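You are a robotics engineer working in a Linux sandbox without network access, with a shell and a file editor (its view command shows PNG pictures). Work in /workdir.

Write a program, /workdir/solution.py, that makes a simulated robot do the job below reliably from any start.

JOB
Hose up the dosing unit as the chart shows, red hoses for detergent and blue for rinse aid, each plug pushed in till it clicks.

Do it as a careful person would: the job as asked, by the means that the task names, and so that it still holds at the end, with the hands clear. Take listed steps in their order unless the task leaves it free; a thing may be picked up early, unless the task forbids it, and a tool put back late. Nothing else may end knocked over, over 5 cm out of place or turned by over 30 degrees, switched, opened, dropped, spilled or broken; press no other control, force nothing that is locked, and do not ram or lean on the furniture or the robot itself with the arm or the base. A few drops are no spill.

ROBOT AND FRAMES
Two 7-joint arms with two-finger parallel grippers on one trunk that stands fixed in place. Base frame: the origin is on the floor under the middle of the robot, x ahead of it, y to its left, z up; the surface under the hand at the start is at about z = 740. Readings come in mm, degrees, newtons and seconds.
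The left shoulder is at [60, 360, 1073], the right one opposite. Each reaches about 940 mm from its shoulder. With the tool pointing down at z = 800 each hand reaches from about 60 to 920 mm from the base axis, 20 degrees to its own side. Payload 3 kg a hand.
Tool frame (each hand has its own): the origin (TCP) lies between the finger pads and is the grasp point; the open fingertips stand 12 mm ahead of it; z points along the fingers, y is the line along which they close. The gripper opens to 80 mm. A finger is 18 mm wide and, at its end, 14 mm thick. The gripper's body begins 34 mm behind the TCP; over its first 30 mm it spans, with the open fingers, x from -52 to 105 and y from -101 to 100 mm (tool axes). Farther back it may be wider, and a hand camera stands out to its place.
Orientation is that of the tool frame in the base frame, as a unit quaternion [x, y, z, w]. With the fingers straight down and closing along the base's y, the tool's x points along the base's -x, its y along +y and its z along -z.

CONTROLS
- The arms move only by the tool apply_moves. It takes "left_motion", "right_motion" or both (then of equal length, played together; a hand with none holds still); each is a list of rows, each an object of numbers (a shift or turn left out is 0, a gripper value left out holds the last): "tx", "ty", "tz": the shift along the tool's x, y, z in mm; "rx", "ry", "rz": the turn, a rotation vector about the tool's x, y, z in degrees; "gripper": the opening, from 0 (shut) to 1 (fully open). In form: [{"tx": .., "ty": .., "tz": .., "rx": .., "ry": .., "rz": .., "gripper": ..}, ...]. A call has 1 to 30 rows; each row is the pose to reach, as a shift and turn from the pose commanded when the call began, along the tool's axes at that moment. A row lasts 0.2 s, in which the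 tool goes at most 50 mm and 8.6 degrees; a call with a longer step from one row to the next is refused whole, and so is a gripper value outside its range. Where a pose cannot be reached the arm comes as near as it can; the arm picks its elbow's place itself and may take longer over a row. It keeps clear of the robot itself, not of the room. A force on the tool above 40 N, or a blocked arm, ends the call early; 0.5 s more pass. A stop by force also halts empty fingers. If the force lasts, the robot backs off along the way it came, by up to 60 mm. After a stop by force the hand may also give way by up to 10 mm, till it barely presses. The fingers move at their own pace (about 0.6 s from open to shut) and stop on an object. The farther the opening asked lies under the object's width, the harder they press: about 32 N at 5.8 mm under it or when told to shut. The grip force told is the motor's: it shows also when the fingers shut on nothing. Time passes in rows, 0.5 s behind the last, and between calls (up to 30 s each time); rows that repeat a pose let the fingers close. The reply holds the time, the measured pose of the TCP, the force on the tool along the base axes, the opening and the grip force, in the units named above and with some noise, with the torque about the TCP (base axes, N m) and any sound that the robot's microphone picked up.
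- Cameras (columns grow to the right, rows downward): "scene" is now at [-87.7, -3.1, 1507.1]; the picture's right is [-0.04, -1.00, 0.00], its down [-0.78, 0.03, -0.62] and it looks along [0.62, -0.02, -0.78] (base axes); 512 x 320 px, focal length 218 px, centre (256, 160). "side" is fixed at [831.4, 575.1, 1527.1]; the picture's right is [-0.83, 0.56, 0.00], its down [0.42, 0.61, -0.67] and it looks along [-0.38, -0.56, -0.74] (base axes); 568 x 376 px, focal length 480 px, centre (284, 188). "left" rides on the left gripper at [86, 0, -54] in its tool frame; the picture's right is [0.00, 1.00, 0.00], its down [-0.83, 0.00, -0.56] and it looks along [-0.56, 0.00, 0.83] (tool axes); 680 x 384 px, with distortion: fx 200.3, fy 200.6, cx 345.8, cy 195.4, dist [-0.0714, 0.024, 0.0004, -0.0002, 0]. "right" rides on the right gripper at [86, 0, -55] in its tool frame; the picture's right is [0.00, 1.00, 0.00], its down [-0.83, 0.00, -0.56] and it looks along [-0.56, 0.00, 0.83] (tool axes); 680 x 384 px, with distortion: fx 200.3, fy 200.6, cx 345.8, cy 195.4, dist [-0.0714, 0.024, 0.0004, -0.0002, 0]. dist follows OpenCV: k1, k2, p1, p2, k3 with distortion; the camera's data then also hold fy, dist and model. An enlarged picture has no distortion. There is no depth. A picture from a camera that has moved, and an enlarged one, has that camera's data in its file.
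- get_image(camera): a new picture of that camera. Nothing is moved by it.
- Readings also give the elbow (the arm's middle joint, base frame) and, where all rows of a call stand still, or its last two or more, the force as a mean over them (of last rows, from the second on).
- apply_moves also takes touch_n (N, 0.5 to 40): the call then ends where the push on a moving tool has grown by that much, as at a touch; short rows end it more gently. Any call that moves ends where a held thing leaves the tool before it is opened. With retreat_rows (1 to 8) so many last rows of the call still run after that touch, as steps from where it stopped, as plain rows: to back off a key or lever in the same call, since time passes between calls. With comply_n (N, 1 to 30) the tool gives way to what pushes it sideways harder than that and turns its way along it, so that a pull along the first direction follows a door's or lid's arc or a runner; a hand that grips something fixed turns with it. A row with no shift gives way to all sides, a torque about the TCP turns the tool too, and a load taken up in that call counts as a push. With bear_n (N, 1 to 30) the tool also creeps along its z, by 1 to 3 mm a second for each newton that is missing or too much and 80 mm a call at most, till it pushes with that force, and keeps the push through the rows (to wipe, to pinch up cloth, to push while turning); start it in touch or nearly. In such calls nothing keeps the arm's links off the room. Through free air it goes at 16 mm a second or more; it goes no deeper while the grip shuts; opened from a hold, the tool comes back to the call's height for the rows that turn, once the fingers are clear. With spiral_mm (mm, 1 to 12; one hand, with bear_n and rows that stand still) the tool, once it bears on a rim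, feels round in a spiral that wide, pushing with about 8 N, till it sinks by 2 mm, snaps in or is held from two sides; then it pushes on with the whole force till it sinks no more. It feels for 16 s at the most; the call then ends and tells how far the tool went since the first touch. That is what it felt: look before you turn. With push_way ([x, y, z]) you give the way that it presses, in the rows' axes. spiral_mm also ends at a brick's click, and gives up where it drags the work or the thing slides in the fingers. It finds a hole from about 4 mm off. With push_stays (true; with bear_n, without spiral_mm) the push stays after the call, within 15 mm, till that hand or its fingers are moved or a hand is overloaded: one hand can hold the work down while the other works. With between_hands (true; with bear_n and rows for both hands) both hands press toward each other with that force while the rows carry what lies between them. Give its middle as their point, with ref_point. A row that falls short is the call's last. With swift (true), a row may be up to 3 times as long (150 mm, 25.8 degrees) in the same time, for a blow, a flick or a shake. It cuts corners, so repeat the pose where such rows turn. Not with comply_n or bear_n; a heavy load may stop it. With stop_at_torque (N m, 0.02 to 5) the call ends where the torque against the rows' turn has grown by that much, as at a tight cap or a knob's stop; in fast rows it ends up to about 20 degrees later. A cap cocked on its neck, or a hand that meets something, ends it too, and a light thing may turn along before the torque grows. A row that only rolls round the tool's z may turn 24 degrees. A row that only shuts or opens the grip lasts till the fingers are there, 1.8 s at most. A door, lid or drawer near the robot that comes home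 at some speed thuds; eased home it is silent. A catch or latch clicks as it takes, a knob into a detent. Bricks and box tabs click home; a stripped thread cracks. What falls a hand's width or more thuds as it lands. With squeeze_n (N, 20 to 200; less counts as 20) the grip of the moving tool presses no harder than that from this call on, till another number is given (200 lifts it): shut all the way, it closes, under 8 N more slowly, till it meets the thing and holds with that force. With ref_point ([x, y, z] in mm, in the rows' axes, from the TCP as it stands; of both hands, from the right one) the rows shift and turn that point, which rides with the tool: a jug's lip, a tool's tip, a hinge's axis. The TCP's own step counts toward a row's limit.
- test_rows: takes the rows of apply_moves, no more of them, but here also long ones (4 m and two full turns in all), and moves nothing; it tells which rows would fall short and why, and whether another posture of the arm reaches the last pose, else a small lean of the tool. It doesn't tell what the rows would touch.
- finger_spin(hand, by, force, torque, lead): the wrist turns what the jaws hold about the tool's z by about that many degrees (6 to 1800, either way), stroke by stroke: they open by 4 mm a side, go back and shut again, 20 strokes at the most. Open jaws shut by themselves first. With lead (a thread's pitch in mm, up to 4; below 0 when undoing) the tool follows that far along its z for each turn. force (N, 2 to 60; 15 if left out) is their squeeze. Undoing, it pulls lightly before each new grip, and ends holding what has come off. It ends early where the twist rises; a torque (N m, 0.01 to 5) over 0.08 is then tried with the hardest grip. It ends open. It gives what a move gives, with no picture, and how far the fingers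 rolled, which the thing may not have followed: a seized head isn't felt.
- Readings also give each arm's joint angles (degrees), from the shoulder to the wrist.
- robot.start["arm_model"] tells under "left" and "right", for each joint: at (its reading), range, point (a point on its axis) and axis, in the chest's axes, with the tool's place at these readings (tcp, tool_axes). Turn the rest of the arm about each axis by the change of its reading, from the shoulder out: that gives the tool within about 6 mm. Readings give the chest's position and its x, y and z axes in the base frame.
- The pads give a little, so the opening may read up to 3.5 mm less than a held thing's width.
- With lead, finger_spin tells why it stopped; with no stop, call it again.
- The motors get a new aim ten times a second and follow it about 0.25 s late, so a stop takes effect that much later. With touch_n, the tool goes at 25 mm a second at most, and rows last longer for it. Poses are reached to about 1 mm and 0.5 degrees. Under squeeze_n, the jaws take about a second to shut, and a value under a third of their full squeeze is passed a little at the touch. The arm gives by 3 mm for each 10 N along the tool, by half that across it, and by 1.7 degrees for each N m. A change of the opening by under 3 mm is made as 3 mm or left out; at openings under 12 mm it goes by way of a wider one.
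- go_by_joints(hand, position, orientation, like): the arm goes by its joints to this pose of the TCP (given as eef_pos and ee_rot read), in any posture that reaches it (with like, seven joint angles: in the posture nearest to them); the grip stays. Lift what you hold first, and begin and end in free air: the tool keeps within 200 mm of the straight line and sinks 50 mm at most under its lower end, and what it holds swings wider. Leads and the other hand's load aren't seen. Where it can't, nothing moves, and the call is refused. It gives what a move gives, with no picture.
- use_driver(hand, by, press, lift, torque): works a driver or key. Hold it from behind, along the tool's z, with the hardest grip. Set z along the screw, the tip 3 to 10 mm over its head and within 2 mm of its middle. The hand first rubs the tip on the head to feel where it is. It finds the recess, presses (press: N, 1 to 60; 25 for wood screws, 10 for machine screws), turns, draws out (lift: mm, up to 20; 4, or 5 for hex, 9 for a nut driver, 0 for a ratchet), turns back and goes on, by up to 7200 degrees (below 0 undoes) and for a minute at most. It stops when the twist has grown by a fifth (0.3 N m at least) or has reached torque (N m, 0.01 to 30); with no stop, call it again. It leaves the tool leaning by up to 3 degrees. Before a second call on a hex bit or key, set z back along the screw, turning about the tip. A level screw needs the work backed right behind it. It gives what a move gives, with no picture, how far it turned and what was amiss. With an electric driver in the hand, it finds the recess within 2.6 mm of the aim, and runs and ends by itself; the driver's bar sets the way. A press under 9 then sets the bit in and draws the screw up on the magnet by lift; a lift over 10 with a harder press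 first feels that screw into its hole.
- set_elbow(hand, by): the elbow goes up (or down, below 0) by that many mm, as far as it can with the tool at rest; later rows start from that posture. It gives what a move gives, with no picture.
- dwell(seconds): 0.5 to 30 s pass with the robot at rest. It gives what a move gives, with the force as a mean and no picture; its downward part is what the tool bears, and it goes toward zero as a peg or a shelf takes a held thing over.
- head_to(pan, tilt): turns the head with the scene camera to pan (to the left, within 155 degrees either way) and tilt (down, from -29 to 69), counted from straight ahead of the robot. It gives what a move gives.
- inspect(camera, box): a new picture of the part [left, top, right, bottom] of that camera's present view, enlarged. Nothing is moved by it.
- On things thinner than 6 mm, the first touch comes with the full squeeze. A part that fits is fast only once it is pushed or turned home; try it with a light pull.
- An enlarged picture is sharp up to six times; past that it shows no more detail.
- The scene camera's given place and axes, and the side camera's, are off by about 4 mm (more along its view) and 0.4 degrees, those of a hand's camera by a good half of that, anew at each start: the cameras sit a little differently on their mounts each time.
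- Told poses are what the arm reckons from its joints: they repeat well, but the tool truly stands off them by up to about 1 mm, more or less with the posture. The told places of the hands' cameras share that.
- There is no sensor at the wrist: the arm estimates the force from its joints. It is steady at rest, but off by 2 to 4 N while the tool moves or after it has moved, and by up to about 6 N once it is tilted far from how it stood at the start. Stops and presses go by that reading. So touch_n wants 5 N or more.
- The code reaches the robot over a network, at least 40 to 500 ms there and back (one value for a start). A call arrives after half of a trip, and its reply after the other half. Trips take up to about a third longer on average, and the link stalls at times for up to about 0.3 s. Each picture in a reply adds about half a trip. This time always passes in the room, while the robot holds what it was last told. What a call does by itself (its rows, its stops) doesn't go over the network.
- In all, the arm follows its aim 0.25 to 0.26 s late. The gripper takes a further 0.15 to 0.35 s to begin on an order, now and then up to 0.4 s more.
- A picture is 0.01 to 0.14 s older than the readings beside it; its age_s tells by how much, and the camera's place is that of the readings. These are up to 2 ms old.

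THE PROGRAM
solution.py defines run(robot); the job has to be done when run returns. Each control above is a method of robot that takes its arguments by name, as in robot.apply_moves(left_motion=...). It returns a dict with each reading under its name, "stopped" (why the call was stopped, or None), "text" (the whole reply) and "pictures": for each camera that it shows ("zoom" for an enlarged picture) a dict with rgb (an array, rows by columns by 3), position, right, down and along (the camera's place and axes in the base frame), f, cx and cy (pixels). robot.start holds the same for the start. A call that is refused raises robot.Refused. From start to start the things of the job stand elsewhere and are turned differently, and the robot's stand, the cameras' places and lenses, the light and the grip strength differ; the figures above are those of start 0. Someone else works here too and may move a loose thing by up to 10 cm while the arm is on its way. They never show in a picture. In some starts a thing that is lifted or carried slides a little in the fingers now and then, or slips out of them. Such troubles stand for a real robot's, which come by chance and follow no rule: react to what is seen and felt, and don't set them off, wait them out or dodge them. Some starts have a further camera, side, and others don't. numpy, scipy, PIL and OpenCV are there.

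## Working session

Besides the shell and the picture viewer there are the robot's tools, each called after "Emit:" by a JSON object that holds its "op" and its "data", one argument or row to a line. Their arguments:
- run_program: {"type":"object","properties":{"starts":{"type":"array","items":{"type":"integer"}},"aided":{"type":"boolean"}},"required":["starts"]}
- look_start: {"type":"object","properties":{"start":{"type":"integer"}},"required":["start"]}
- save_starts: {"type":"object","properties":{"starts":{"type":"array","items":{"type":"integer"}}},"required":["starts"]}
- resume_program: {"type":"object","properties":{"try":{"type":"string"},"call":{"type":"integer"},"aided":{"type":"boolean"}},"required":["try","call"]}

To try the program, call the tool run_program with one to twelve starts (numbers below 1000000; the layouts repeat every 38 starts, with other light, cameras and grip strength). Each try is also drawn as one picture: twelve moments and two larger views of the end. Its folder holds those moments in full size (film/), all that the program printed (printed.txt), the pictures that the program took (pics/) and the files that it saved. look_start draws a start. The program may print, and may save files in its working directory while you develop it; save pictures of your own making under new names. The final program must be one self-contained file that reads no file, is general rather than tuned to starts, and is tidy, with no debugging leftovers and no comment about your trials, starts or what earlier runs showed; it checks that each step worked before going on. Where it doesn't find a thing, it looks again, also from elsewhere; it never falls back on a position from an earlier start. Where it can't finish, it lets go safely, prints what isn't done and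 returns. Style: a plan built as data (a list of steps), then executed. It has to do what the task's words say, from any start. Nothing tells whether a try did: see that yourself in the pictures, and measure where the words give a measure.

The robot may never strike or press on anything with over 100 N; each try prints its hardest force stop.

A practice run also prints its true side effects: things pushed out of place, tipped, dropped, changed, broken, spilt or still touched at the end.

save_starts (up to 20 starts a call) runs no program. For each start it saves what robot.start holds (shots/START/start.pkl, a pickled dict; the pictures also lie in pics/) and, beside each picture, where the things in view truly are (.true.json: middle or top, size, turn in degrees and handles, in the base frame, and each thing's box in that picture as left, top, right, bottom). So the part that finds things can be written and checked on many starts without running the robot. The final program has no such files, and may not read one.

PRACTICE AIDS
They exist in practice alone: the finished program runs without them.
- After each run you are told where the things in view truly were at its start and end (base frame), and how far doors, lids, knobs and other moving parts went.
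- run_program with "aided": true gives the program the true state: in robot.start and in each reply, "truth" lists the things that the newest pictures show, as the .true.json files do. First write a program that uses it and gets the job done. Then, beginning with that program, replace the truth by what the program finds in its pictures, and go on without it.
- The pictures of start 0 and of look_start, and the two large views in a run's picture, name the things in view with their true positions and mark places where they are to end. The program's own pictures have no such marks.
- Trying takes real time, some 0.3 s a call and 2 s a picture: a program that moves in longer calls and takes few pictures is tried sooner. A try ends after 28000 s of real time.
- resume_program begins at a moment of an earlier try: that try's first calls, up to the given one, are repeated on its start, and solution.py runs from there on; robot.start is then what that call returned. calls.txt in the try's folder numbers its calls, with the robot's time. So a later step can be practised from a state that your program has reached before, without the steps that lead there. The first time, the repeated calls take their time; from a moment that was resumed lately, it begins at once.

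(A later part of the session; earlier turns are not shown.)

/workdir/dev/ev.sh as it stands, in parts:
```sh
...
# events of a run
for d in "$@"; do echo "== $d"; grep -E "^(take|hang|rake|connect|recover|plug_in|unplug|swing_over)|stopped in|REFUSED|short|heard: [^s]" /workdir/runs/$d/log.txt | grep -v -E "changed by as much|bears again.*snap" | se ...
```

Emit:
{"op": "run_program", "data": {
  "starts": [1006,1011,1012,1013,1014,1015,1016,1017,1018,1019,1020,1021]
}}

```text
start 1006: the program ran to its end; ended at 603 s after 325 calls; force stops 0; side effects: none; picture: runs/029_start1006/film.png
truly, at the start (base frame, mm): red hose middle [350.0, 126.0, 744.0]; red hose plug middle [351.0, 389.0, 748.0], turned -73.0 degrees; red hose plug middle [360.0, -138.0, 748.0], turned -81.0 degrees; blue hose middle [312.0, -47.0, 744.0]; blue hose plug middle [321.0, 216.0, 748.0], turned -79.0 degrees; blue hose plug middle [303.0, -311.0, 748.0], turned -87.0 degrees; red hose middle [459.0, -47.0, 744.0]; red hose plug middle [477.0, 216.0, 748.0], turned -66.0 degrees; red hose plug middle [441.0, -310.0, 748.0], turned -83.0 degrees; blue hose middle [405.0, 69.0, 744.0]; blue hose plug middle [421.0, 332.0, 748.0], turned -66.0 degrees; blue hose plug middle [389.0, -194.0, 748.0], turned -81.0 degrees; blanking plug middle [558.0, -235.0, 798.0], turned 90.0 degrees; hose chart middle [745.0, -82.0, 903.0], turned -100.0 degrees; cross divider middle [585.0, 567.0, 771.0], turned -90.0 degrees; stacking post middle [378.0, 480.0, 785.0], turned 90.0 degrees
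truly, at the end (base frame, mm): red hose middle [589.0, 142.0, 975.0]; red hose plug middle [550.0, 245.0, 875.0], turned 144.0 degrees; red hose plug middle [548.0, 110.0, 838.0], turned -10.0 degrees; blue hose middle [608.0, -153.0, 933.0]; blue hose plug middle [548.0, -70.0, 838.0], turned -175.0 degrees; blue hose plug middle [558.0, -187.0, 798.0], turned 25.0 degrees; red hose middle [583.0, -124.0, 923.0]; red hose plug middle [548.0, 54.0, 838.0], turned -175.0 degrees; red hose plug middle [558.0, -283.0, 798.0], turned 35.0 degrees; blue hose middle [573.0, 140.0, 960.0]; blue hose plug middle [550.0, 325.0, 875.0], turned 141.0 degrees; blue hose plug middle [548.0, -14.0, 838.0], turned -10.0 degrees; blanking plug middle [559.0, -235.0, 798.0], turned 90.0 degrees; hose chart middle [745.0, -82.0, 903.0], turned -100.0 degrees; stacking post middle [378.0, 480.0, 785.0], turned 90.0 degrees
All four hoses have clicked in and are seen in their sockets.
01H2H3

start 1011: the program ran to its end; ended at 624 s after 433 calls; force stops 0; side effects: none; picture: runs/029_start1011/film.png
truly, at the start (base frame, mm): red hose middle [294.0, 136.0, 744.0]; red hose plug middle [294.0, 399.0, 748.0], turned -62.0 degrees; red hose plug middle [294.0, -128.0, 748.0], turned -79.0 degrees; blue hose middle [447.0, -124.0, 744.0]; blue hose plug middle [483.0, 137.0, 748.0], turned 34.0 degrees; blue hose plug middle [407.0, -383.0, 748.0], turned 33.0 degrees; red hose middle [416.0, -35.0, 746.0]; red hose plug middle [413.0, 229.0, 748.0], turned -90.0 degrees; red hose plug middle [457.0, -294.0, 749.0], turned 114.0 degrees; blue hose middle [446.0, 145.0, 744.0]; blue hose plug middle [491.0, 403.0, 748.0], turned 45.0 degrees; blue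 hose plug middle [377.0, -106.0, 748.0], turned -93.0 degrees; blanking plug middle [558.0, -235.0, 798.0], turned 90.0 degrees; hose chart middle [743.0, -58.0, 903.0], turned -105.0 degrees; stacking post middle [378.0, 480.0, 785.0], turned 90.0 degrees; stacking post middle [378.0, 538.0, 785.0], turned 90.0 degrees
truly, at the end (base frame, mm): red hose middle [591.0, 140.0, 973.0]; red hose plug middle [550.0, 245.0, 875.0], turned 145.0 degrees; red hose plug middle [548.0, 110.0, 838.0], turned -10.0 degrees; blue hose middle [574.0, 148.0, 961.0]; blue hose plug middle [550.0, 325.0, 875.0], turned -128.0 degrees; blue hose plug middle [548.0, -14.0, 838.0], turned -10.0 degrees; red hose middle [593.0, -119.0, 918.0]; red hose plug middle [548.0, 54.0, 838.0], turned -175.0 degrees; red hose plug middle [558.0, -283.0, 798.0], turned 35.0 degrees; blue hose middle [622.0, -133.0, 919.0]; blue hose plug middle [548.0, -70.0, 838.0], turned 96.0 degrees; blue hose plug middle [558.0, -187.0, 798.0], turned 26.0 degrees; blanking plug middle [558.0, -235.0, 798.0], turned 90.0 degrees; hose chart middle [743.0, -58.0, 903.0], turned -105.0 degrees; stacking post middle [378.0, 480.0, 785.0], turned 90.0 degrees
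All four hoses have clicked in and are seen in their sockets.
0HSRSH13H2

start 1012: the program ran to its end; ended at 504 s after 328 calls; force stops 0; side effects: none; picture: runs/029_start1012/film.png
truly, at the start (base frame, mm): red hose middle [287.0, 90.0, 744.0]; red hose plug middle [282.0, 354.0, 748.0], turned -61.0 degrees; red hose plug middle [293.0, -173.0, 748.0], turned -78.0 degrees; blue hose middle [455.0, 49.0, 744.0]; blue hose plug middle [432.0, 312.0, 748.0], turned -57.0 degrees; blue hose plug middle [478.0, -213.0, 748.0], turned -74.0 degrees; red hose middle [416.0, -121.0, 744.0]; red hose plug middle [409.0, 142.0, 748.0], turned -60.0 degrees; red hose plug middle [422.0, -385.0, 748.0], turned -78.0 degrees; blue hose middle [388.0, -16.0, 744.0]; blue hose plug middle [393.0, 248.0, 748.0], turned -63.0 degrees; blue hose plug middle [382.0, -279.0, 748.0], turned -80.0 degrees; blanking plug middle [558.0, -285.0, 798.0], turned 90.0 degrees; hose chart middle [755.0, -115.0, 903.0], turned -106.0 degrees; stacking post middle [378.0, 430.0, 785.0], turned 90.0 degrees; cross divider middle [535.0, 517.0, 771.0], turned -90.0 degrees
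truly, at the end (base frame, mm): red hose middle [579.0, 92.0, 980.0]; red hose plug middle [550.0, 195.0, 875.0], turned 145.0 degrees; red hose plug middle [548.0, 60.0, 838.0], turned -10.0 degrees; blue hose middle [565.0, 91.0, 963.0]; blue hose plug middle [550.0, 275.0, 875.0], turned 141.0 degrees; blue hose plug middle [548.0, -64.0, 838.0], turned -10.0 degrees; red hose middle [588.0, -176.0, 920.0]; red hose plug middle [548.0, 4.0, 838.0], turned -175.0 degrees; red hose plug middle [558.0, -333.0, 798.0], turned 35.0 degrees; blue hose middle [614.0, -202.0, 927.0]; blue hose plug middle [548.0, -120.0, 838.0], turned -175.0 degrees; blue hose plug middle [558.0, -237.0, 798.0], turned 25.0 degrees; blanking plug middle [558.0, -285.0, 798.0], turned 90.0 degrees; hose chart middle [755.0, -115.0, 903.0], turned -106.0 degrees; stacking post middle [378.0, 430.0, 785.0], turned 90.0 degrees
All four hoses have clicked in and are seen in their sockets.
01H3H2

start 1013: the program ran to its end; ended at 570 s after 404 calls; force stops 0; side effects: none; picture: runs/029_start1013/film.png
truly, at the start (base frame, mm): red hose middle [302.0, 125.0, 744.0]; red hose plug middle [317.0, 388.0, 748.0], turned -65.0 degrees; red hose plug middle [287.0, -138.0, 748.0], turned -81.0 degrees; blue hose middle [341.0, -3.0, 744.0]; blue hose plug middle [357.0, 260.0, 748.0], turned -70.0 degrees; blue hose plug middle [324.0, -266.0, 748.0], turned -82.0 degrees; red hose middle [461.0, -58.0, 745.0]; red hose plug middle [419.0, 203.0, 749.0], turned 103.0 degrees; red hose plug middle [498.0, -320.0, 748.0], turned 61.0 degrees; blue hose middle [423.0, 84.0, 746.0]; blue hose plug middle [373.0, 339.0, 748.0], turned 51.0 degrees; blue hose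 plug middle [423.0, -170.0, 748.0], turned 60.0 degrees; hose chart middle [743.0, -64.0, 903.0], turned -107.0 degrees; blanking plug middle [558.0, -235.0, 798.0], turned 90.0 degrees; stacking post middle [378.0, 480.0, 785.0], turned 90.0 degrees; cross divider middle [585.0, 567.0, 771.0], turned -90.0 degrees
truly, at the end (base frame, mm): red hose middle [585.0, 144.0, 978.0]; red hose plug middle [550.0, 245.0, 875.0], turned 145.0 degrees; red hose plug middle [548.0, 110.0, 838.0], turned -10.0 degrees; blue hose middle [596.0, -157.0, 939.0]; blue hose plug middle [548.0, -70.0, 838.0], turned -175.0 degrees; blue hose plug middle [558.0, -187.0, 798.0], turned 25.0 degrees; red hose middle [560.0, -128.0, 926.0]; red hose plug middle [548.0, 54.0, 838.0], turned -175.0 degrees; red hose plug middle [558.0, -283.0, 798.0], turned -54.0 degrees; blue hose middle [570.0, 141.0, 961.0]; blue hose plug middle [550.0, 325.0, 875.0], turned 142.0 degrees; blue hose plug middle [548.0, -14.0, 838.0], turned -10.0 degrees; blanking plug middle [559.0, -235.0, 798.0], turned 90.0 degrees; hose chart middle [743.0, -64.0, 903.0], turned -107.0 degrees; stacking post middle [378.0, 480.0, 785.0], turned 90.0 degrees
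All four hoses have clicked in and are seen in their sockets.
0S1SSS2H3

start 1014: the program ran to its end; ended at 531 s after 367 calls; force stops 0; side effects: none; picture: runs/029_start1014/film.png
truly, at the start (base frame, mm): red hose middle [296.0, 98.0, 744.0]; red hose plug middle [300.0, 361.0, 748.0], turned -63.0 degrees; red hose plug middle [292.0, -166.0, 748.0], turned -80.0 degrees; blue hose middle [401.0, -133.0, 744.0]; blue hose plug middle [340.0, 120.0, 748.0], turned 31.0 degrees; blue hose plug middle [451.0, -386.0, 748.0], turned 95.0 degrees; red hose middle [420.0, -35.0, 746.0]; red hose plug middle [412.0, 227.0, 748.0], turned 7.0 degrees; red hose plug middle [384.0, -294.0, 748.0], turned 52.0 degrees; blue hose middle [467.0, 57.0, 744.0]; blue hose plug middle [459.0, 321.0, 748.0], turned -80.0 degrees; blue hose plug middle [496.0, -206.0, 748.0], turned -74.0 degrees; blanking plug middle [558.0, -235.0, 798.0], turned 90.0 degrees; hose chart middle [787.0, -25.0, 903.0], turned -82.0 degrees; cross divider middle [585.0, 567.0, 771.0], turned -90.0 degrees; stacking post middle [378.0, 480.0, 785.0], turned 90.0 degrees
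truly, at the end (base frame, mm): red hose middle [572.0, 144.0, 983.0]; red hose plug middle [550.0, 245.0, 875.0], turned 144.0 degrees; red hose plug middle [548.0, 110.0, 838.0], turned -10.0 degrees; blue hose middle [606.0, -156.0, 933.0]; blue hose plug middle [548.0, -70.0, 838.0], turned -175.0 degrees; blue hose plug middle [558.0, -187.0, 798.0], turned 25.0 degrees; red hose middle [577.0, -130.0, 924.0]; red hose plug middle [548.0, 54.0, 838.0], turned -175.0 degrees; red hose plug middle [558.0, -283.0, 798.0], turned 35.0 degrees; blue hose middle [552.0, 146.0, 962.0]; blue hose plug middle [550.0, 325.0, 875.0], turned 52.0 degrees; blue hose plug middle [548.0, -14.0, 838.0], turned -10.0 degrees; blanking plug middle [558.0, -235.0, 798.0], turned 90.0 degrees; stacking post middle [378.0, 480.0, 785.0], turned 90.0 degrees; hose chart middle [787.0, -25.0, 903.0], turned -82.0 degrees
All four hoses have clicked in and are seen in their sockets.
0SS13RH2

start 1015: the program ran to its end; ended at 533 s after 358 calls; force stops 0; side effects: none; picture: runs/029_start1015/film.png
truly, at the start (base frame, mm): red hose middle [412.0, 78.0, 744.0]; red hose plug middle [408.0, 341.0, 748.0], turned -62.0 degrees; red hose plug middle [416.0, -186.0, 748.0], turned -76.0 degrees; blue hose middle [491.0, -139.0, 744.0]; blue hose plug middle [451.0, 113.0, 748.0], turned 22.0 degrees; blue hose plug middle [549.0, -389.0, 748.0], turned 142.0 degrees; red hose middle [511.0, -69.0, 746.0]; red hose plug middle [550.0, 192.0, 748.0], turned -65.0 degrees; red hose plug middle [476.0, -331.0, 748.0], turned 39.0 degrees; blue hose middle [470.0, 69.0, 745.0]; blue hose plug middle [465.0, 334.0, 748.0], turned -81.0 degrees; blue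 hose plug middle [470.0, -195.0, 749.0], turned 92.0 degrees; blanking plug middle [658.0, -235.0, 798.0], turned 90.0 degrees; stacking post middle [478.0, 480.0, 785.0], turned 90.0 degrees; stacking post middle [478.0, 538.0, 785.0], turned 90.0 degrees; orange marker peg middle [420.0, 509.0, 767.0], turned 90.0 degrees
truly, at the end (base frame, mm): red hose middle [663.0, 143.0, 985.0]; red hose plug middle [650.0, 245.0, 875.0], turned 145.0 degrees; red hose plug middle [648.0, 110.0, 838.0], turned -10.0 degrees; blue hose middle [642.0, 140.0, 965.0]; blue hose plug middle [650.0, 325.0, 875.0], turned 142.0 degrees; blue hose plug middle [648.0, -14.0, 838.0], turned -10.0 degrees; red hose middle [682.0, -123.0, 919.0]; red hose plug middle [648.0, 54.0, 838.0], turned 94.0 degrees; red hose plug middle [658.0, -283.0, 798.0], turned 35.0 degrees; blue hose middle [708.0, -153.0, 932.0]; blue hose plug middle [648.0, -70.0, 838.0], turned -175.0 degrees; blue hose plug middle [658.0, -187.0, 798.0], turned 25.0 degrees; blanking plug middle [658.0, -236.0, 798.0], turned 90.0 degrees; stacking post middle [478.0, 480.0, 785.0], turned 90.0 degrees; hose chart middle [888.0, 31.0, 903.0], turned -96.0 degrees
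All four hoses have clicked in and are seen in their sockets.
0S1H3S2

start 1016: the program ran to its end; ended at 470 s after 327 calls; force stops 0; side effects: none; picture: runs/029_start1016/film.png
truly, at the start (base frame, mm): red hose middle [314.0, 140.0, 744.0]; red hose plug middle [327.0, 403.0, 748.0], turned -65.0 degrees; red hose plug middle [301.0, -123.0, 748.0], turned -82.0 degrees; blue hose middle [385.0, -126.0, 744.0]; blue hose plug middle [371.0, 137.0, 748.0], turned -75.0 degrees; blue hose plug middle [376.0, -388.0, 748.0], turned -103.0 degrees; red hose middle [442.0, 8.0, 744.0]; red hose plug middle [459.0, 270.0, 748.0], turned -39.0 degrees; red hose plug middle [443.0, -256.0, 748.0], turned 3.0 degrees; blue hose middle [440.0, 108.0, 746.0]; blue hose plug middle [378.0, 358.0, 748.0], turned -85.0 degrees; blue hose plug middle [483.0, -143.0, 748.0], turned 155.0 degrees; blanking plug middle [558.0, -235.0, 798.0], turned 90.0 degrees; stacking post middle [378.0, 480.0, 785.0], turned 90.0 degrees; hose chart middle [768.0, 21.0, 903.0], turned -94.0 degrees; stacking post middle [378.0, 538.0, 785.0], turned 90.0 degrees
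truly, at the end (base frame, mm): red hose middle [589.0, 142.0, 975.0]; red hose plug middle [550.0, 245.0, 875.0], turned 145.0 degrees; red hose plug middle [548.0, 110.0, 838.0], turned -10.0 degrees; blue hose middle [603.0, -154.0, 936.0]; blue hose plug middle [548.0, -70.0, 838.0], turned -175.0 degrees; blue hose plug middle [558.0, -187.0, 798.0], turned 25.0 degrees; red hose middle [578.0, -121.0, 921.0]; red hose plug middle [548.0, 54.0, 838.0], turned 95.0 degrees; red hose plug middle [558.0, -283.0, 798.0], turned 35.0 degrees; blue hose middle [571.0, 141.0, 962.0]; blue hose plug middle [550.0, 325.0, 875.0], turned 142.0 degrees; blue hose plug middle [548.0, -14.0, 838.0], turned -10.0 degrees; blanking plug middle [558.0, -235.0, 798.0], turned 90.0 degrees; stacking post middle [378.0, 480.0, 785.0], turned 90.0 degrees; hose chart middle [768.0, 21.0, 903.0], turned -94.0 degrees
All four hoses have clicked in and are seen in their sockets.
01H2H3

start 1017: the program ran to its end; ended at 650 s after 381 calls; force stops 0; side effects: none; picture: runs/029_start1017/film.png
truly, at the start (base frame, mm): red hose middle [295.0, 95.0, 744.0]; red hose plug middle [275.0, 357.0, 748.0], turned -58.0 degrees; red hose plug middle [315.0, -168.0, 748.0], turned -73.0 degrees; blue hose middle [424.0, -4.0, 744.0]; blue hose plug middle [355.0, 248.0, 748.0], turned 67.0 degrees; blue hose plug middle [481.0, -259.0, 748.0], turned 42.0 degrees; red hose middle [377.0, -16.0, 746.0]; red hose plug middle [440.0, 240.0, 748.0], turned 52.0 degrees; red hose plug middle [326.0, -274.0, 748.0], turned 46.0 degrees; blue hose middle [366.0, 105.0, 744.0]; blue hose plug middle [332.0, 360.0, 748.0], turned 12.0 degrees; blue hose plug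 middle [422.0, -148.0, 748.0], turned 114.0 degrees; blanking plug middle [558.0, -235.0, 798.0], turned 90.0 degrees; hose chart middle [760.0, 120.0, 903.0], turned -104.0 degrees; stacking post middle [378.0, 480.0, 785.0], turned 90.0 degrees; stacking post middle [378.0, 538.0, 785.0], turned 90.0 degrees
truly, at the end (base frame, mm): red hose middle [587.0, 141.0, 976.0]; red hose plug middle [550.0, 245.0, 875.0], turned 145.0 degrees; red hose plug middle [548.0, 110.0, 838.0], turned -10.0 degrees; blue hose middle [570.0, 140.0, 963.0]; blue hose plug middle [550.0, 325.0, 875.0], turned 141.0 degrees; blue hose plug middle [548.0, -14.0, 838.0], turned -10.0 degrees; red hose middle [587.0, -124.0, 921.0]; red hose plug middle [548.0, 54.0, 838.0], turned -175.0 degrees; red hose plug middle [558.0, -283.0, 798.0], turned 35.0 degrees; blue hose middle [613.0, -151.0, 929.0]; blue hose plug middle [548.0, -70.0, 838.0], turned -175.0 degrees; blue hose plug middle [558.0, -187.0, 798.0], turned 25.0 degrees; blanking plug middle [558.0, -235.0, 798.0], turned 90.0 degrees; hose chart middle [760.0, 120.0, 903.0], turned -104.0 degrees; stacking post middle [378.0, 480.0, 785.0], turned 90.0 degrees
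All four hoses have clicked in and are seen in their sockets.
0HSS13H2

start 1018: the program ran to its end; ended at 788 s after 498 calls; force stops 0; side effects: none; picture: runs/029_start1018/film.png
truly, at the start (base frame, mm): red hose middle [281.0, 117.0, 744.0]; red hose plug middle [278.0, 381.0, 748.0], turned -61.0 degrees; red hose plug middle [285.0, -146.0, 748.0], turned -78.0 degrees; blue hose middle [455.0, -114.0, 745.0]; blue hose plug middle [481.0, 139.0, 749.0], turned 72.0 degrees; blue hose plug middle [449.0, -370.0, 748.0], turned -130.0 degrees; red hose middle [453.0, 57.0, 748.0]; red hose plug middle [483.0, 314.0, 748.0], turned 44.0 degrees; red hose plug middle [365.0, -169.0, 748.0], turned 33.0 degrees; blue hose middle [461.0, 109.0, 745.0]; blue hose plug middle [467.0, 370.0, 748.0], turned -92.0 degrees; blue hose plug middle [422.0, -145.0, 750.0], turned 68.0 degrees; blanking plug middle [558.0, -235.0, 798.0], turned 90.0 degrees; hose chart middle [740.0, 109.0, 903.0], turned -93.0 degrees; stacking post middle [378.0, 480.0, 785.0], turned 90.0 degrees
truly, at the end (base frame, mm): red hose middle [574.0, 143.0, 982.0]; red hose plug middle [550.0, 245.0, 875.0], turned 145.0 degrees; red hose plug middle [548.0, 110.0, 838.0], turned -9.0 degrees; blue hose middle [554.0, 140.0, 965.0]; blue hose plug middle [550.0, 325.0, 875.0], turned 141.0 degrees; blue hose plug middle [548.0, -14.0, 838.0], turned -10.0 degrees; red hose middle [597.0, -120.0, 916.0]; red hose plug middle [548.0, 54.0, 838.0], turned -175.0 degrees; red hose plug middle [558.0, -283.0, 798.0], turned 35.0 degrees; blue hose middle [629.0, -129.0, 907.0]; blue hose plug middle [548.0, -70.0, 838.0], turned 95.0 degrees; blue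 hose plug middle [558.0, -187.0, 798.0], turned 25.0 degrees; blanking plug middle [558.0, -235.0, 798.0], turned 90.0 degrees; hose chart middle [740.0, 109.0, 903.0], turned -93.0 degrees; stacking post middle [378.0, 480.0, 785.0], turned 90.0 degrees
All four hoses have clicked in and are seen in their sockets.
0SSRSSH1H3S2

start 1019: the program ran to its end; ended at 1341 s after 958 calls; force stops 0; side effects: du hose b is still touched; du hose is still touched; picture: runs/029_start1019/film.png
truly, at the start (base frame, mm): red hose middle [304.0, 29.0, 744.0]; red hose plug middle [292.0, 292.0, 748.0], turned -59.0 degrees; red hose plug middle [315.0, -234.0, 748.0], turned -77.0 degrees; blue hose middle [450.0, -137.0, 744.0]; blue hose plug middle [482.0, 121.0, 748.0], turned -27.0 degrees; blue hose plug middle [435.0, -397.0, 748.0], turned 78.0 degrees; red hose middle [471.0, -61.0, 746.0]; red hose plug middle [437.0, 197.0, 748.0], turned 62.0 degrees; red hose plug middle [486.0, -318.0, 748.0], turned -149.0 degrees; blue hose middle [370.0, 96.0, 744.0]; blue hose plug middle [341.0, 358.0, 748.0], turned -55.0 degrees; blue hose plug middle [400.0, -166.0, 748.0], turned -73.0 degrees; blanking plug middle [558.0, -235.0, 798.0], turned 90.0 degrees; hose chart middle [757.0, -27.0, 903.0], turned -83.0 degrees; stacking post middle [378.0, 480.0, 785.0], turned 90.0 degrees; stacking post middle [378.0, 538.0, 785.0], turned 90.0 degrees
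truly, at the end (base frame, mm): red hose middle [560.0, 144.0, 986.0]; red hose plug middle [550.0, 245.0, 875.0], turned 145.0 degrees; red hose plug middle [548.0, 110.0, 838.0], turned -10.0 degrees; blue hose middle [394.0, 7.0, 774.0]; blue hose plug middle [357.0, 224.0, 768.0], turned 108.0 degrees; blue hose plug middle [357.0, -226.0, 771.0], turned -89.0 degrees; red hose middle [583.0, -127.0, 923.0]; red hose plug middle [548.0, 54.0, 838.0], turned -175.0 degrees; red hose plug middle [558.0, -283.0, 798.0], turned 35.0 degrees; blue hose middle [612.0, -152.0, 929.0]; blue hose plug middle [548.0, -70.0, 838.0], turned -175.0 degrees; blue hose plug middle [558.0, -187.0, 798.0], turned 25.0 degrees; blanking plug middle [558.0, -235.0, 798.0], turned 90.0 degrees; stacking post middle [378.0, 480.0, 785.0], turned 90.0 degrees; orange marker peg middle [320.0, 509.0, 767.0], turned 90.0 degrees; stacking post middle [378.0, 538.0, 785.0], turned 90.0 degrees
ew: stopped in row 1 (left hand): the arm was blocked (arm near the other arm).
Trying anew: an arm fell short of its pose.
Trying anew: an arm fell short of its pose.
Trying anew: stopped in row 1 (left hand): the arm was blocked (arm near the other arm).
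Trying anew: an arm fell short of its pose.
Trying anew: stopped in row 1 (left hand): the arm was blocked (arm near the other arm).
Trying anew: stopped in row 1 (left hand): the arm was blocked (arm near the other arm).
Trying anew: an arm fell short of its pose.
Trying anew: an arm fell short of its pose.
Trying anew: an arm fell short of its pose.
Trying anew: stopped in row 1 (left hand): the arm was blocked (arm near the other arm).
Trying anew: an arm fell short of its pose.
Trying anew: an arm fell short of its pose.
Trying anew: an arm fell short of its pose.
Trying anew: stopped in row 1 (left hand): the arm was blocked (arm near the other arm).
Trying anew: stopped in row 1 (left hand): the arm was blocked (arm near the other arm).
Trying anew: an arm fell short of its pose.
Trying anew: an arm fell short of its pose.
Trying anew: stopped in row 1 (left hand): the arm was blocked (arm near the other arm).
Trying anew: stopped in row 1 (left hand): the arm was blocked (arm near the other arm).
Trying anew: an arm fell short of its pose.
Trying anew: an arm fell short of its pose.
Trying anew: an arm fell short of its pose.
Trying anew: stopped in row 1 (left hand): the arm was blocked (arm near the other arm).
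Trying anew: stopped in row 1 (left hand): the arm was blocked (arm near the other arm).
Trying anew: an arm fell short of its pose.
Trying anew: an arm fell short of its pose.
Trying anew: an arm fell short of its pose.
Trying anew: an arm fell short of its pose.
Trying anew: an arm fell short of its pose.
Trying anew: stopped in row 1 (left hand): the arm was blocked (arm near the other arm).
Trying anew: stopped in row 1 (left hand): the arm was blocked (arm near the other arm).
Trying anew: stopped in row 1 (left hand): the arm was blocked (arm near the other arm).
Trying anew: stopped in row 1 (left hand): the arm was blocked (arm near the other arm).
Trying anew: stopped in row 1 (left hand): the arm was blocked (arm near the other arm).
Trying anew: an arm fell short of its pose.
Trying anew: an arm fell short of its pose.
Trying anew: an arm fell short of its pose.
Not done: the blue hose between rinse CAN and rinse IN.
0S1SRH3H2!!!!!!!!!!!!!!!!!!!!!!!!!!!!!!!!!!!!!!!!!!!!!!!!!!!

start 1020: the program ran to its end; ended at 770 s after 507 calls; force stops 1, the hardest at 40 N; side effects: none; picture: runs/029_start1020/film.png
truly, at the start (base frame, mm): red hose middle [364.0, 90.0, 744.0]; red hose plug middle [380.0, 353.0, 748.0], turned -65.0 degrees; red hose plug middle [347.0, -173.0, 748.0], turned -83.0 degrees; blue hose middle [520.0, 22.0, 746.0]; blue hose plug middle [512.0, 285.0, 748.0], turned 22.0 degrees; blue hose plug middle [519.0, -240.0, 748.0], turned 67.0 degrees; red hose middle [513.0, -63.0, 744.0]; red hose plug middle [479.0, 196.0, 748.0], turned -14.0 degrees; red hose plug middle [544.0, -320.0, 748.0], turned -159.0 degrees; blue hose middle [417.0, -30.0, 744.0]; blue hose plug middle [436.0, 233.0, 748.0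], turned -66.0 degrees; blue hose plug middle [399.0, -293.0, 748.0], turned -83.0 degrees; blanking plug middle [608.0, -235.0, 798.0], turned 90.0 degrees; hose chart middle [791.0, 116.0, 903.0], turned -99.0 degrees; stacking post middle [428.0, 480.0, 785.0], turned 90.0 degrees; cross divider middle [585.0, 567.0, 771.0], turned -90.0 degrees
truly, at the end (base frame, mm): red hose middle [655.0, 145.0, 964.0]; red hose plug middle [600.0, 245.0, 875.0], turned 145.0 degrees; red hose plug middle [598.0, 110.0, 838.0], turned -10.0 degrees; blue hose middle [626.0, 145.0, 952.0]; blue hose plug middle [600.0, 325.0, 875.0], turned 52.0 degrees; blue hose plug middle [598.0, -14.0, 838.0], turned -9.0 degrees; red hose middle [635.0, -125.0, 921.0]; red hose plug middle [598.0, 54.0, 838.0], turned -175.0 degrees; red hose plug middle [608.0, -283.0, 798.0], turned 36.0 degrees; blue hose middle [664.0, -150.0, 927.0]; blue hose plug middle [598.0, -70.0, 838.0], turned -175.0 degrees; blue hose plug middle [608.0, -187.0, 798.0], turned 25.0 degrees; blanking plug middle [608.0, -235.0, 798.0], turned 90.0 degrees; hose chart middle [791.0, 116.0, 903.0], turned -99.0 degrees; stacking post middle [428.0, 480.0, 785.0], turned 90.0 degrees
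Trying anew: stopped in row 5 (right hand): the held thing left the tool.
Trying anew: a plug has shifted in the fingers.
Trying anew: stopped (right hand): the held thing left the tool.
All four hoses have clicked in and are seen in their sockets.
01RH2RH3!3!3!3

start 1021: the program ran to its end; ended at 1060 s after 710 calls; force stops 0; side effects: none; picture: runs/029_start1021/film.png
truly, at the start (base frame, mm): red hose middle [298.0, 42.0, 746.0]; red hose plug middle [302.0, 306.0, 748.0], turned -90.0 degrees; red hose plug middle [294.0, -222.0, 749.0], turned 84.0 degrees; blue hose middle [305.0, -54.0, 746.0]; blue hose plug middle [326.0, 207.0, 748.0], turned 59.0 degrees; blue hose plug middle [308.0, -318.0, 748.0], turned -17.0 degrees; red hose middle [431.0, -24.0, 744.0]; red hose plug middle [458.0, 235.0, 749.0], turned 80.0 degrees; red hose plug middle [421.0, -286.0, 748.0], turned 65.0 degrees; blue hose middle [450.0, 148.0, 745.0]; blue hose plug middle [450.0, 408.0, 748.0], turned 46.0 degrees; blue hose plug middle [420.0, -108.0, 749.0], turned 77.0 degrees; hose chart middle [754.0, 134.0, 903.0], turned -104.0 degrees; blanking plug middle [558.0, -235.0, 798.0], turned 90.0 degrees; stacking post middle [378.0, 480.0, 785.0], turned 90.0 degrees; stacking post middle [378.0, 538.0, 785.0], turned 90.0 degrees
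truly, at the end (base frame, mm): red hose middle [579.0, 144.0, 981.0]; red hose plug middle [550.0, 245.0, 875.0], turned 145.0 degrees; red hose plug middle [548.0, 110.0, 838.0], turned -10.0 degrees; blue hose middle [623.0, -150.0, 919.0]; blue hose plug middle [548.0, -70.0, 838.0], turned -175.0 degrees; blue hose plug middle [558.0, -187.0, 798.0], turned 25.0 degrees; red hose middle [565.0, -128.0, 927.0]; red hose plug middle [547.0, 54.0, 838.0], turned -175.0 degrees; red hose plug middle [558.0, -283.0, 798.0], turned 36.0 degrees; blue hose middle [555.0, 155.0, 965.0]; blue hose plug middle [550.0, 325.0, 875.0], turned 52.0 degrees; blue hose plug middle [548.0, -14.0, 838.0], turned 80.0 degrees; blanking plug middle [558.0, -235.0, 798.0], turned 90.0 degrees; hose chart middle [754.0, 134.0, 903.0], turned -104.0 degrees; stacking post middle [378.0, 480.0, 785.0], turned 90.0 degrees
Trying anew: stopped in row 5 (right hand): the held thing left the tool.
Trying anew: a finger came down on something.
Trying anew: stopped (right hand): the arm was blocked (forearm on something outside).
Trying anew: a finger came down on something.
Trying anew: stopped (right hand): the arm was blocked (forearm on something outside).
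Trying anew: stopped (right hand): the arm was blocked (forearm on something outside).
Trying anew: stopped (right hand): the arm was blocked (forearm on something outside).
Trying anew: stopped (right hand): the arm was blocked (forearm on something outside).
Trying anew: stopped (right hand): the arm was blocked (forearm on something outside).
Trying anew: stopped (right hand): the arm was blocked (forearm on something outside).
Trying anew: stopped (right hand): the arm was blocked (forearm on something outside).
Trying anew: stopped (right hand): the arm was blocked (forearm on something outside).
Trying anew: stopped (right hand): the arm was blocked (forearm on something outside).
Trying anew: stopped (right hand): the arm was blocked (forearm on something outside).
Trying anew: stopped (right hand): the arm was blocked.
Trying anew: stopped (right hand): the arm was blocked (forearm on something outside).
Trying anew: stopped (right hand): the arm was blocked (forearm on something outside).
Trying anew: stopped (right hand): the arm was blocked (forearm on something outside).
Trying anew: stopped (right hand): the arm was blocked (forearm on something outside).
All four hoses have clicked in and are seen in their sockets.
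S1!S0S1SSS!!S!!!!!!!!!!!!!!!!RSH23
```

```bash
cd /workdir && f=runs/029_start1019/log.txt; n=$(grep -n '^connect' $f | tail -1 | cut -d: -f1); tail -n +$n $f | sed -E 's/array//g; s/ +/ /g; s/\{.*\}//; s/\. / /g; s/out of reach, approached as far as the arm can//' | cut -c1-260 | head -56
```

```text
connect  
park right
 #351 540s go_by r [ 418.1 -294.9 1080 ] q[ -8 -28 16 143 8 73 -21] g80.0 F[1 1 0] 
 #352 542s go_by r [ 378.1 -380.4 1080.5] q[-17 -44 12 155 9 67 -57] g80.0 F[ 1 1 -1] 
take left (([320.2, 251.4, 748.5]), ([-0., 1., 0.]), 17, (43, 0, 1, 10, 0, 0))
 #353 544s go_by l [320.7 241 926.7] q[ 30 -12 11 156 -29 70 -27] g80.0 F[-2 0 0] 
 #354 545s apply l [321.1 241.3 825.9] q[ 28 7 10 155 -38 56 -14] g80.0 F[-1 0 1] 
look_closely left (([320.2, 251.4, 748.5]), ([-0., 1., 0.]), 17, (43, 0, 1, 10, 0, 0))
 corrected [ 0.5 -0.5 0 ] [-0 1 0.]
 #356 548s apply l [321.1 241 816.8] q[ 28 8 10 155 -40 55 -13] g29.2 F[-2 0 1] 
 #357 550s apply l [321.2 241.8 778.2] q[ 28 17 9 152 -45 52 -7] g29.2 F[-1 0 1] ['touch_n'] 
 #358 552s apply l [320.5 240.9 755.9] q[ 29 21 8 151 -47 50 -5] g29.2 F[-1 0 0] ['touch_n'] 
 #359 554s apply l [320.5 240.8 756 ] q[ 29 21 8 151 -47 50 -5] g16.3 F[-1 0 0] 
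take right (([ 356.9, -274.6, 748.5]), ([ 0.1, -1 , 0 ]), 17, (43, 0, 1, 10, 0, 0))
 #360 555s go_by r [ 367 -321.9 1003 ] q[ 3 -27 13 155 -13 69 -45] g80.0 F[ 3 -1 1] 
 #361 557s go_by r [ 355.9 -264.4 926.3] q[ 27 -11 9 157 -37 65 -32] g80.0 F[ 3 -1 1] 
 #362 558s apply r [ 356.4 -264.2 826.6] q[ 24 7 8 155 -48 54 -18] g80.0 F[ 3 -2 1] 
look_closely right (([ 356.9, -274.6, 748.5]), ([ 0.1, -1 , 0 ]), 17, (43, 0, 1, 10, 0, 0))
 corrected [1.3 1.8 0 ] [ 0 -1 0.]
 #364 560s apply r [ 357.3 -263.1 816 ] q[ 24 9 8 154 -49 53 -16] g29.3 F[ 3 -1 0] 
 #365 562s apply r [ 357.9 -263.2 778.6] q[ 25 17 6 151 -53 50 -11] g29.3 F[3 0 2] ['touch_n'] 
 #366 564s apply r [ 357.5 -262.4 756.6] q[ 25 22 6 149 -55 49 -8] g29.3 F[ 2 -1 1] ['touch_n'] 
 #367 566s apply r [ 357.5 -262.4 756.7] q[ 25 21 6 149 -55 49 -8] g16.3 F[ 2 -1 1] 
 #368 567s apply l [320.8 236 780.9] q[ 28 16 9 152 -44 52 -8] g16.3 F[-3 0 0] r [ 357.3 -257.8 781.9] q[ 25 17 7 151 -52 51 -12] g16.3 F[ 3 -1 -2] 
 #369 568s apply l [321.1 226.8 825.9] q[ 28 8 12 154 -37 57 -14] g16.3 F[-1 0 0] r [ 357.8 -248.5 826.9] q[ 25 8 10 153 -45 55 -18] g16.3 F[2 0 0] 
 #370 571s apply l [399.3 405.5 980.7] q[ 16 -32 -26 161 -18 49 -83] g16.3 F[ 1 -3 1] r [398.9 66.7 979.1] q[ 30 6 21 125 -3 48 -35] g16.3 F[ 0 -2 0] 
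plug_in left rinse CAN -38
 #373 573s go_by l [428.2 395.1 981.6] q[ 11 -26 -25 159 15 43 -96] g16.3 F[ 0 -1 0] 
 #374 574s go_by l [458.1 384.6 983.7] q[ 9 -23 -21 160 48 36 -107] g4.6 F[0 0 0] 
 #375 576s go_by l [487.7 373.7 985.7] q[ 12 -20 -17 159 85 26 -121] g4.6 F[-1 -2 0] 
 #376 578s apply l [543.1 328.8 936.3] q[ 16 -2 -15 148 107 27 -135] g4.6 F[-1 -2 1] 
recover
 #378 580s dwell 
 #379 580s apply l [518.8 329.9 935.1] q[ 16 -5 -15 152 108 27 -137] g4.6 F[ 0 -1 0] 
 #380 582s go_by l [478.5 274.7 950 ] q[ 17 -11 -12 156 71 34 -111] g4.6 F[ 1 -2 2] 
 #381 584s go_by l [439.2 218.4 964.9] q[ 21 -15 -6 154 34 41 -84] g4.6 F[ 1 -1 0] 
 #382 REFUSED go_by_joints it found no way there; nothing moved
 #383 REFUSED go_by_joints it found no way there; nothing moved
 #384 REFUSED go_by_joints it found no way there; nothing moved
 #385 587s apply l [402.1 166.8 979.4] q[ 48 -20 -19 154 -8 45 -53] g4.6 F[ 4 11 -1] 
 #386 589s go_by r [ 400.2 -177.8 980.1] q[ 2 -22 26 154 13 46 -72] g16.3 F[ 1 0 -1] 
 #387 591s apply l [355 188.4 806.3] q[ 49 14 -7 148 -33 50 -19] g4.6 F[-2 0 0] r [ 360.2 -204.4 800.2] q[ -3 20 40 146 -52 59 -8] g16.3 F[ 3 -1 0] left hand : row 7 (row 7: the arm would meet the other arm; short by 26.0 mm and 5.0 degrees) right hand out of 
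 #388 592s apply l [354.8 188.6 806.5] q[ 49 14 -7 148 -33 50 -19] g4.6 F[-3 0 0] r [ 360 -204.2 800.6] q[ -3 20 40 146 -51 59 -8] g16.3 F[ 3 -1 0] stopped in row 1 (left hand): the arm was blocked (arm near the other arm); the commanded pose is now the meas l
recover
 #389 593s dwell 
 #390 594s apply l [354.8 188.7 831.2] q[ 48 9 -7 148 -32 53 -20] g4.6 F[-1 1 0] 
 #391 595s apply l [354.8 189.3 861.2] q[ 48 4 -6 149 -31 58 -23] g4.6 F[-1 0 0] 
 #392 596s apply r [ 360 -204.7 824.7] q[ -5 14 43 148 -47 60 -12] g16.3 F[ 2 -2 0] 
 #393 598s apply r [ 359.6 -204.3 856.5] q[-25 11 64 149 -44 63 -15] g16.3 F[ 2 -1 0] 
 #394 600s go_by l [399.9 162.5 980.6] q[ 31 -19 0 153 0 45 -59] g4.6 F[ 0 -1 0] 
 #395 602s go_by r [ 380.5 -190.5 918.5] q[ -5 -7 42 149 -16 57 -41] g16.3 F[ 1 -1 0] 
 #396 603s go_by r [ 400.4 -177.9 980.3] q[ 3 -22 25 154 13 46 -72] g16.3 F[ 0 0 -2] 
 #397 605s apply l [355.3 188.5 806.2] q[ 30 14 10 147 -38 52 -15] g4.6 F[-1 -1 1] r [ 356.6 -208.2 781.6] q[ 0 26 38 144 -56 64 -4] g16.3 F[ 2 -1 0] left hand : row 7 (row 7: the arm would meet the other arm; short by 26.0 mm and 5.0 degrees)
 #398 606s apply l [355 188.5 802.9] q[ 30 15 9 146 -38 53 -14] g4.6 F[-2 0 1] r [ 356.4 -208.3 781.8] q[ 0 25 38 144 -56 64 -4] g16.3 F[ 2 -1 0] left hand : row 1 (row 1: the arm would meet the other arm; short by 23.0 mm and 5.0 degrees)
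 #399 607s apply l [354.8 188.7 802.8] q[ 30 15 9 146 -38 53 -14] g4.6 F[-2 0 1] r [ 356.4 -208.3 781.8] q[ 0 25 38 144 -56 64 -4] g16.3 F[ 2 -1 0] left hand : row 1 (row 1: the arm would meet the other arm; short by 23.0 mm and 5.0 degrees)
 #400 608s apply l [354.8 188.6 802.8] q[ 30 15 9 146 -38 53 -14] g4.6 F[-2 0 1] r [ 356.4 -208.3 781.8] q[ 0 25 38 144 -56 64 -4] g16.3 F[ 2 -1 0] left hand : row 1 (row 1: the arm would meet the other arm; short by 23.0 mm and 5.0 degrees)
```

```bash
cd /workdir && f=runs/029_start1021/log.txt; n=$(grep -n 'forearm' $f | head -1 | cut -d: -f1); tail -n +$((n-16)) $f | sed -E 's/array//g; s/ +/ /g; s/\{.*\}//; s/\. / /g; s/out of reach, approached as far as the arm can//' | cut -c1-200 | head -24; echo ...; grep -n 'blocked' $f | sed -E 's/ +/ /g; s/\. / /g' | cut -c1-110
```

```text
 #348 532s apply r [342.7 -85.7 802.1] q[ 163 -39 -112 156 61 -32 -83] g29.0 F[-4 -1 0] ['touch_n'] right hand : row 3 (row 3: joint 1, 6 at its end (1 is at the shoulder); short by 5.0 mm and 0.0 deg
 #349 533s apply r [342.6 -85.9 806.9] q[ 163 -38 -112 156 63 -32 -83] g29.0 F[-2 -1 0] 
 #350 535s apply r [342.2 -87.1 805.3] q[ 163 -38 -112 157 62 -32 -82] g29.0 F[-1 1 -1] ['touch_n'] right hand : row 2 (row 2: joint 1, 6 at its end (1 is at the shoulder); short by 5.0 mm and 0.0 deg
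 #351 536s apply r [341 -87.1 810.9] q[ 163 -36 -111 157 64 -31 -83] g29.0 F[-1 -1 -2] 
recover
 #352 538s dwell 
 #353 539s apply l [ 377.8 539.9 1080.4] q[ -4 -35 -22 148 -14 65 -62] g79.8 F[0 0 0] 
 #354 540s apply r [341.1 -87 810.9] q[ 163 -36 -111 157 64 -31 -83] g29.0 F[ 0 -1 -2] 
 #355 541s apply r [341.4 -87.1 835.4] q[ 160 -27 -106 157 72 -24 -86] g29.0 F[-2 0 -1] 
 #356 542s apply r [365.1 -87.1 866.2] q[ 155 -26 -102 146 104 -22 -120] g29.0 F[-1 0 -1] 
 #357 543s apply l [ 377.8 540 1080.4] q[ -4 -35 -22 148 -14 65 -62] g79.8 F[0 1 1] 
park left
 #358 544s go_by l [ 377.8 540.3 1080.3] q[ -7 -35 -19 149 -12 65 -63] g79.8 F[0 1 1] 
 #359 546s apply r [365.1 -87 865.9] q[ 155 -26 -102 146 104 -22 -120] g79.8 F[-2 -1 -1] 
park right
 #360 548s go_by r [ 368.5 -160 919.9] q[113 -12 -60 156 107 -24 -88] g79.8 F[-1 1 -2] 
 #361 550s go_by r [ 424 -176.8 927.7] q[ 75 -20 -56 160 76 21 -97] g79.8 F[-3 -1 -1] stopped (right hand): the arm was blocked (forearm on something outside); the commanded pose is now the measur
recover
 #362 552s dwell 
 #363 553s apply l [ 378.2 540.3 1080 ] q[ -7 -35 -19 149 -12 65 -63] g79.8 F[1 3 0] 
 #364 554s apply r [ 424 -177 927.6] q[ 75 -20 -56 160 76 20 -97] g79.8 F[-3 -1 -1] 
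 #365 555s apply r [ 434.3 -177.7 928 ] q[ 76 -18 -57 158 76 22 -97] g79.8 F[-3 -1 0] 
 #366 556s apply l [ 378.1 539.7 1080.5] q[ -7 -35 -19 149 -12 65 -63] g79.8 F[0 3 1] 
park left
...
418: #361 550s go_by r [ 424 -176.8 927.7] q[ 75 -20 -56 160 76 21 -97] g79.8 F[-3 -1 -1] stopped (right hand)
469: #401 609s go_by r [ 403.4 -166.5 932.8] q[ 73 -23 -46 165 61 11 -102] g79.6 F[-4 -1 -2] stopped (right ha
479: #408 617s go_by r [ 404 -166 934.8] q[ 72 -23 -45 165 60 11 -101] g79.6 F[-3 -1 0] stopped (right hand): 
489: #415 625s go_by r [ 403.5 -165.9 936.1] q[ 71 -23 -44 165 59 11 -100] g79.6 F[-4 -2 -2] stopped (right ha
499: #422 633s go_by r [ 403.1 -165.9 936.9] q[ 70 -23 -44 165 58 12 -99] g79.6 F[-5 0 0] stopped (right hand)
509: #429 641s go_by r [ 403.3 -165.3 938.1] q[ 70 -23 -43 165 58 12 -99] g79.6 F[-3 0 0] stopped (right hand)
519: #436 649s go_by r [ 402.8 -165.5 938.2] q[ 69 -23 -43 165 57 13 -98] g79.6 F[-2 0 -1] stopped (right hand
529: #443 657s go_by r [ 402.8 -165 938.7] q[ 69 -23 -43 165 57 13 -98] g79.6 F[-1 0 0] stopped (right hand): 
539: #450 665s go_by r [ 401.6 -164.9 939.8] q[ 68 -23 -42 165 56 13 -97] g79.6 F[-2 0 -1] stopped (right hand
549: #457 673s go_by r [ 401.8 -164.9 941 ] q[ 67 -23 -41 165 55 14 -96] g79.6 F[-2 -1 -2] stopped (right hand
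559: #464 682s go_by r [ 401.4 -164.6 942.1] q[ 66 -23 -40 165 54 14 -95] g79.6 F[-2 -1 -2] stopped (right han
569: #471 690s go_by r [ 402.2 -164.2 944.1] q[ 65 -23 -40 165 53 15 -94] g79.6 F[-4 0 0] stopped (right hand)
579: #478 698s go_by r [ 402 -164.1 945.1] q[ 65 -23 -39 165 52 16 -93] g79.6 F[-3 -1 -1] stopped (right hand)
589: #485 706s go_by r [ 402.1 -163.9 946.4] q[ 64 -23 -39 165 51 17 -93] g79.6 F[-1 -1 0] stopped (right hand
599: #492 714s go_by r [ 402.8 -164.7 947.8] q[ 63 -23 -38 165 50 17 -92] g79.6 F[-3 -1 0] stopped (right hand
609: #499 723s go_by r [ 401.1 -165.5 948.2] q[ 59 -22 -34 164 52 19 -93] g79.6 F[-2 0 -2] stopped (right hand
```

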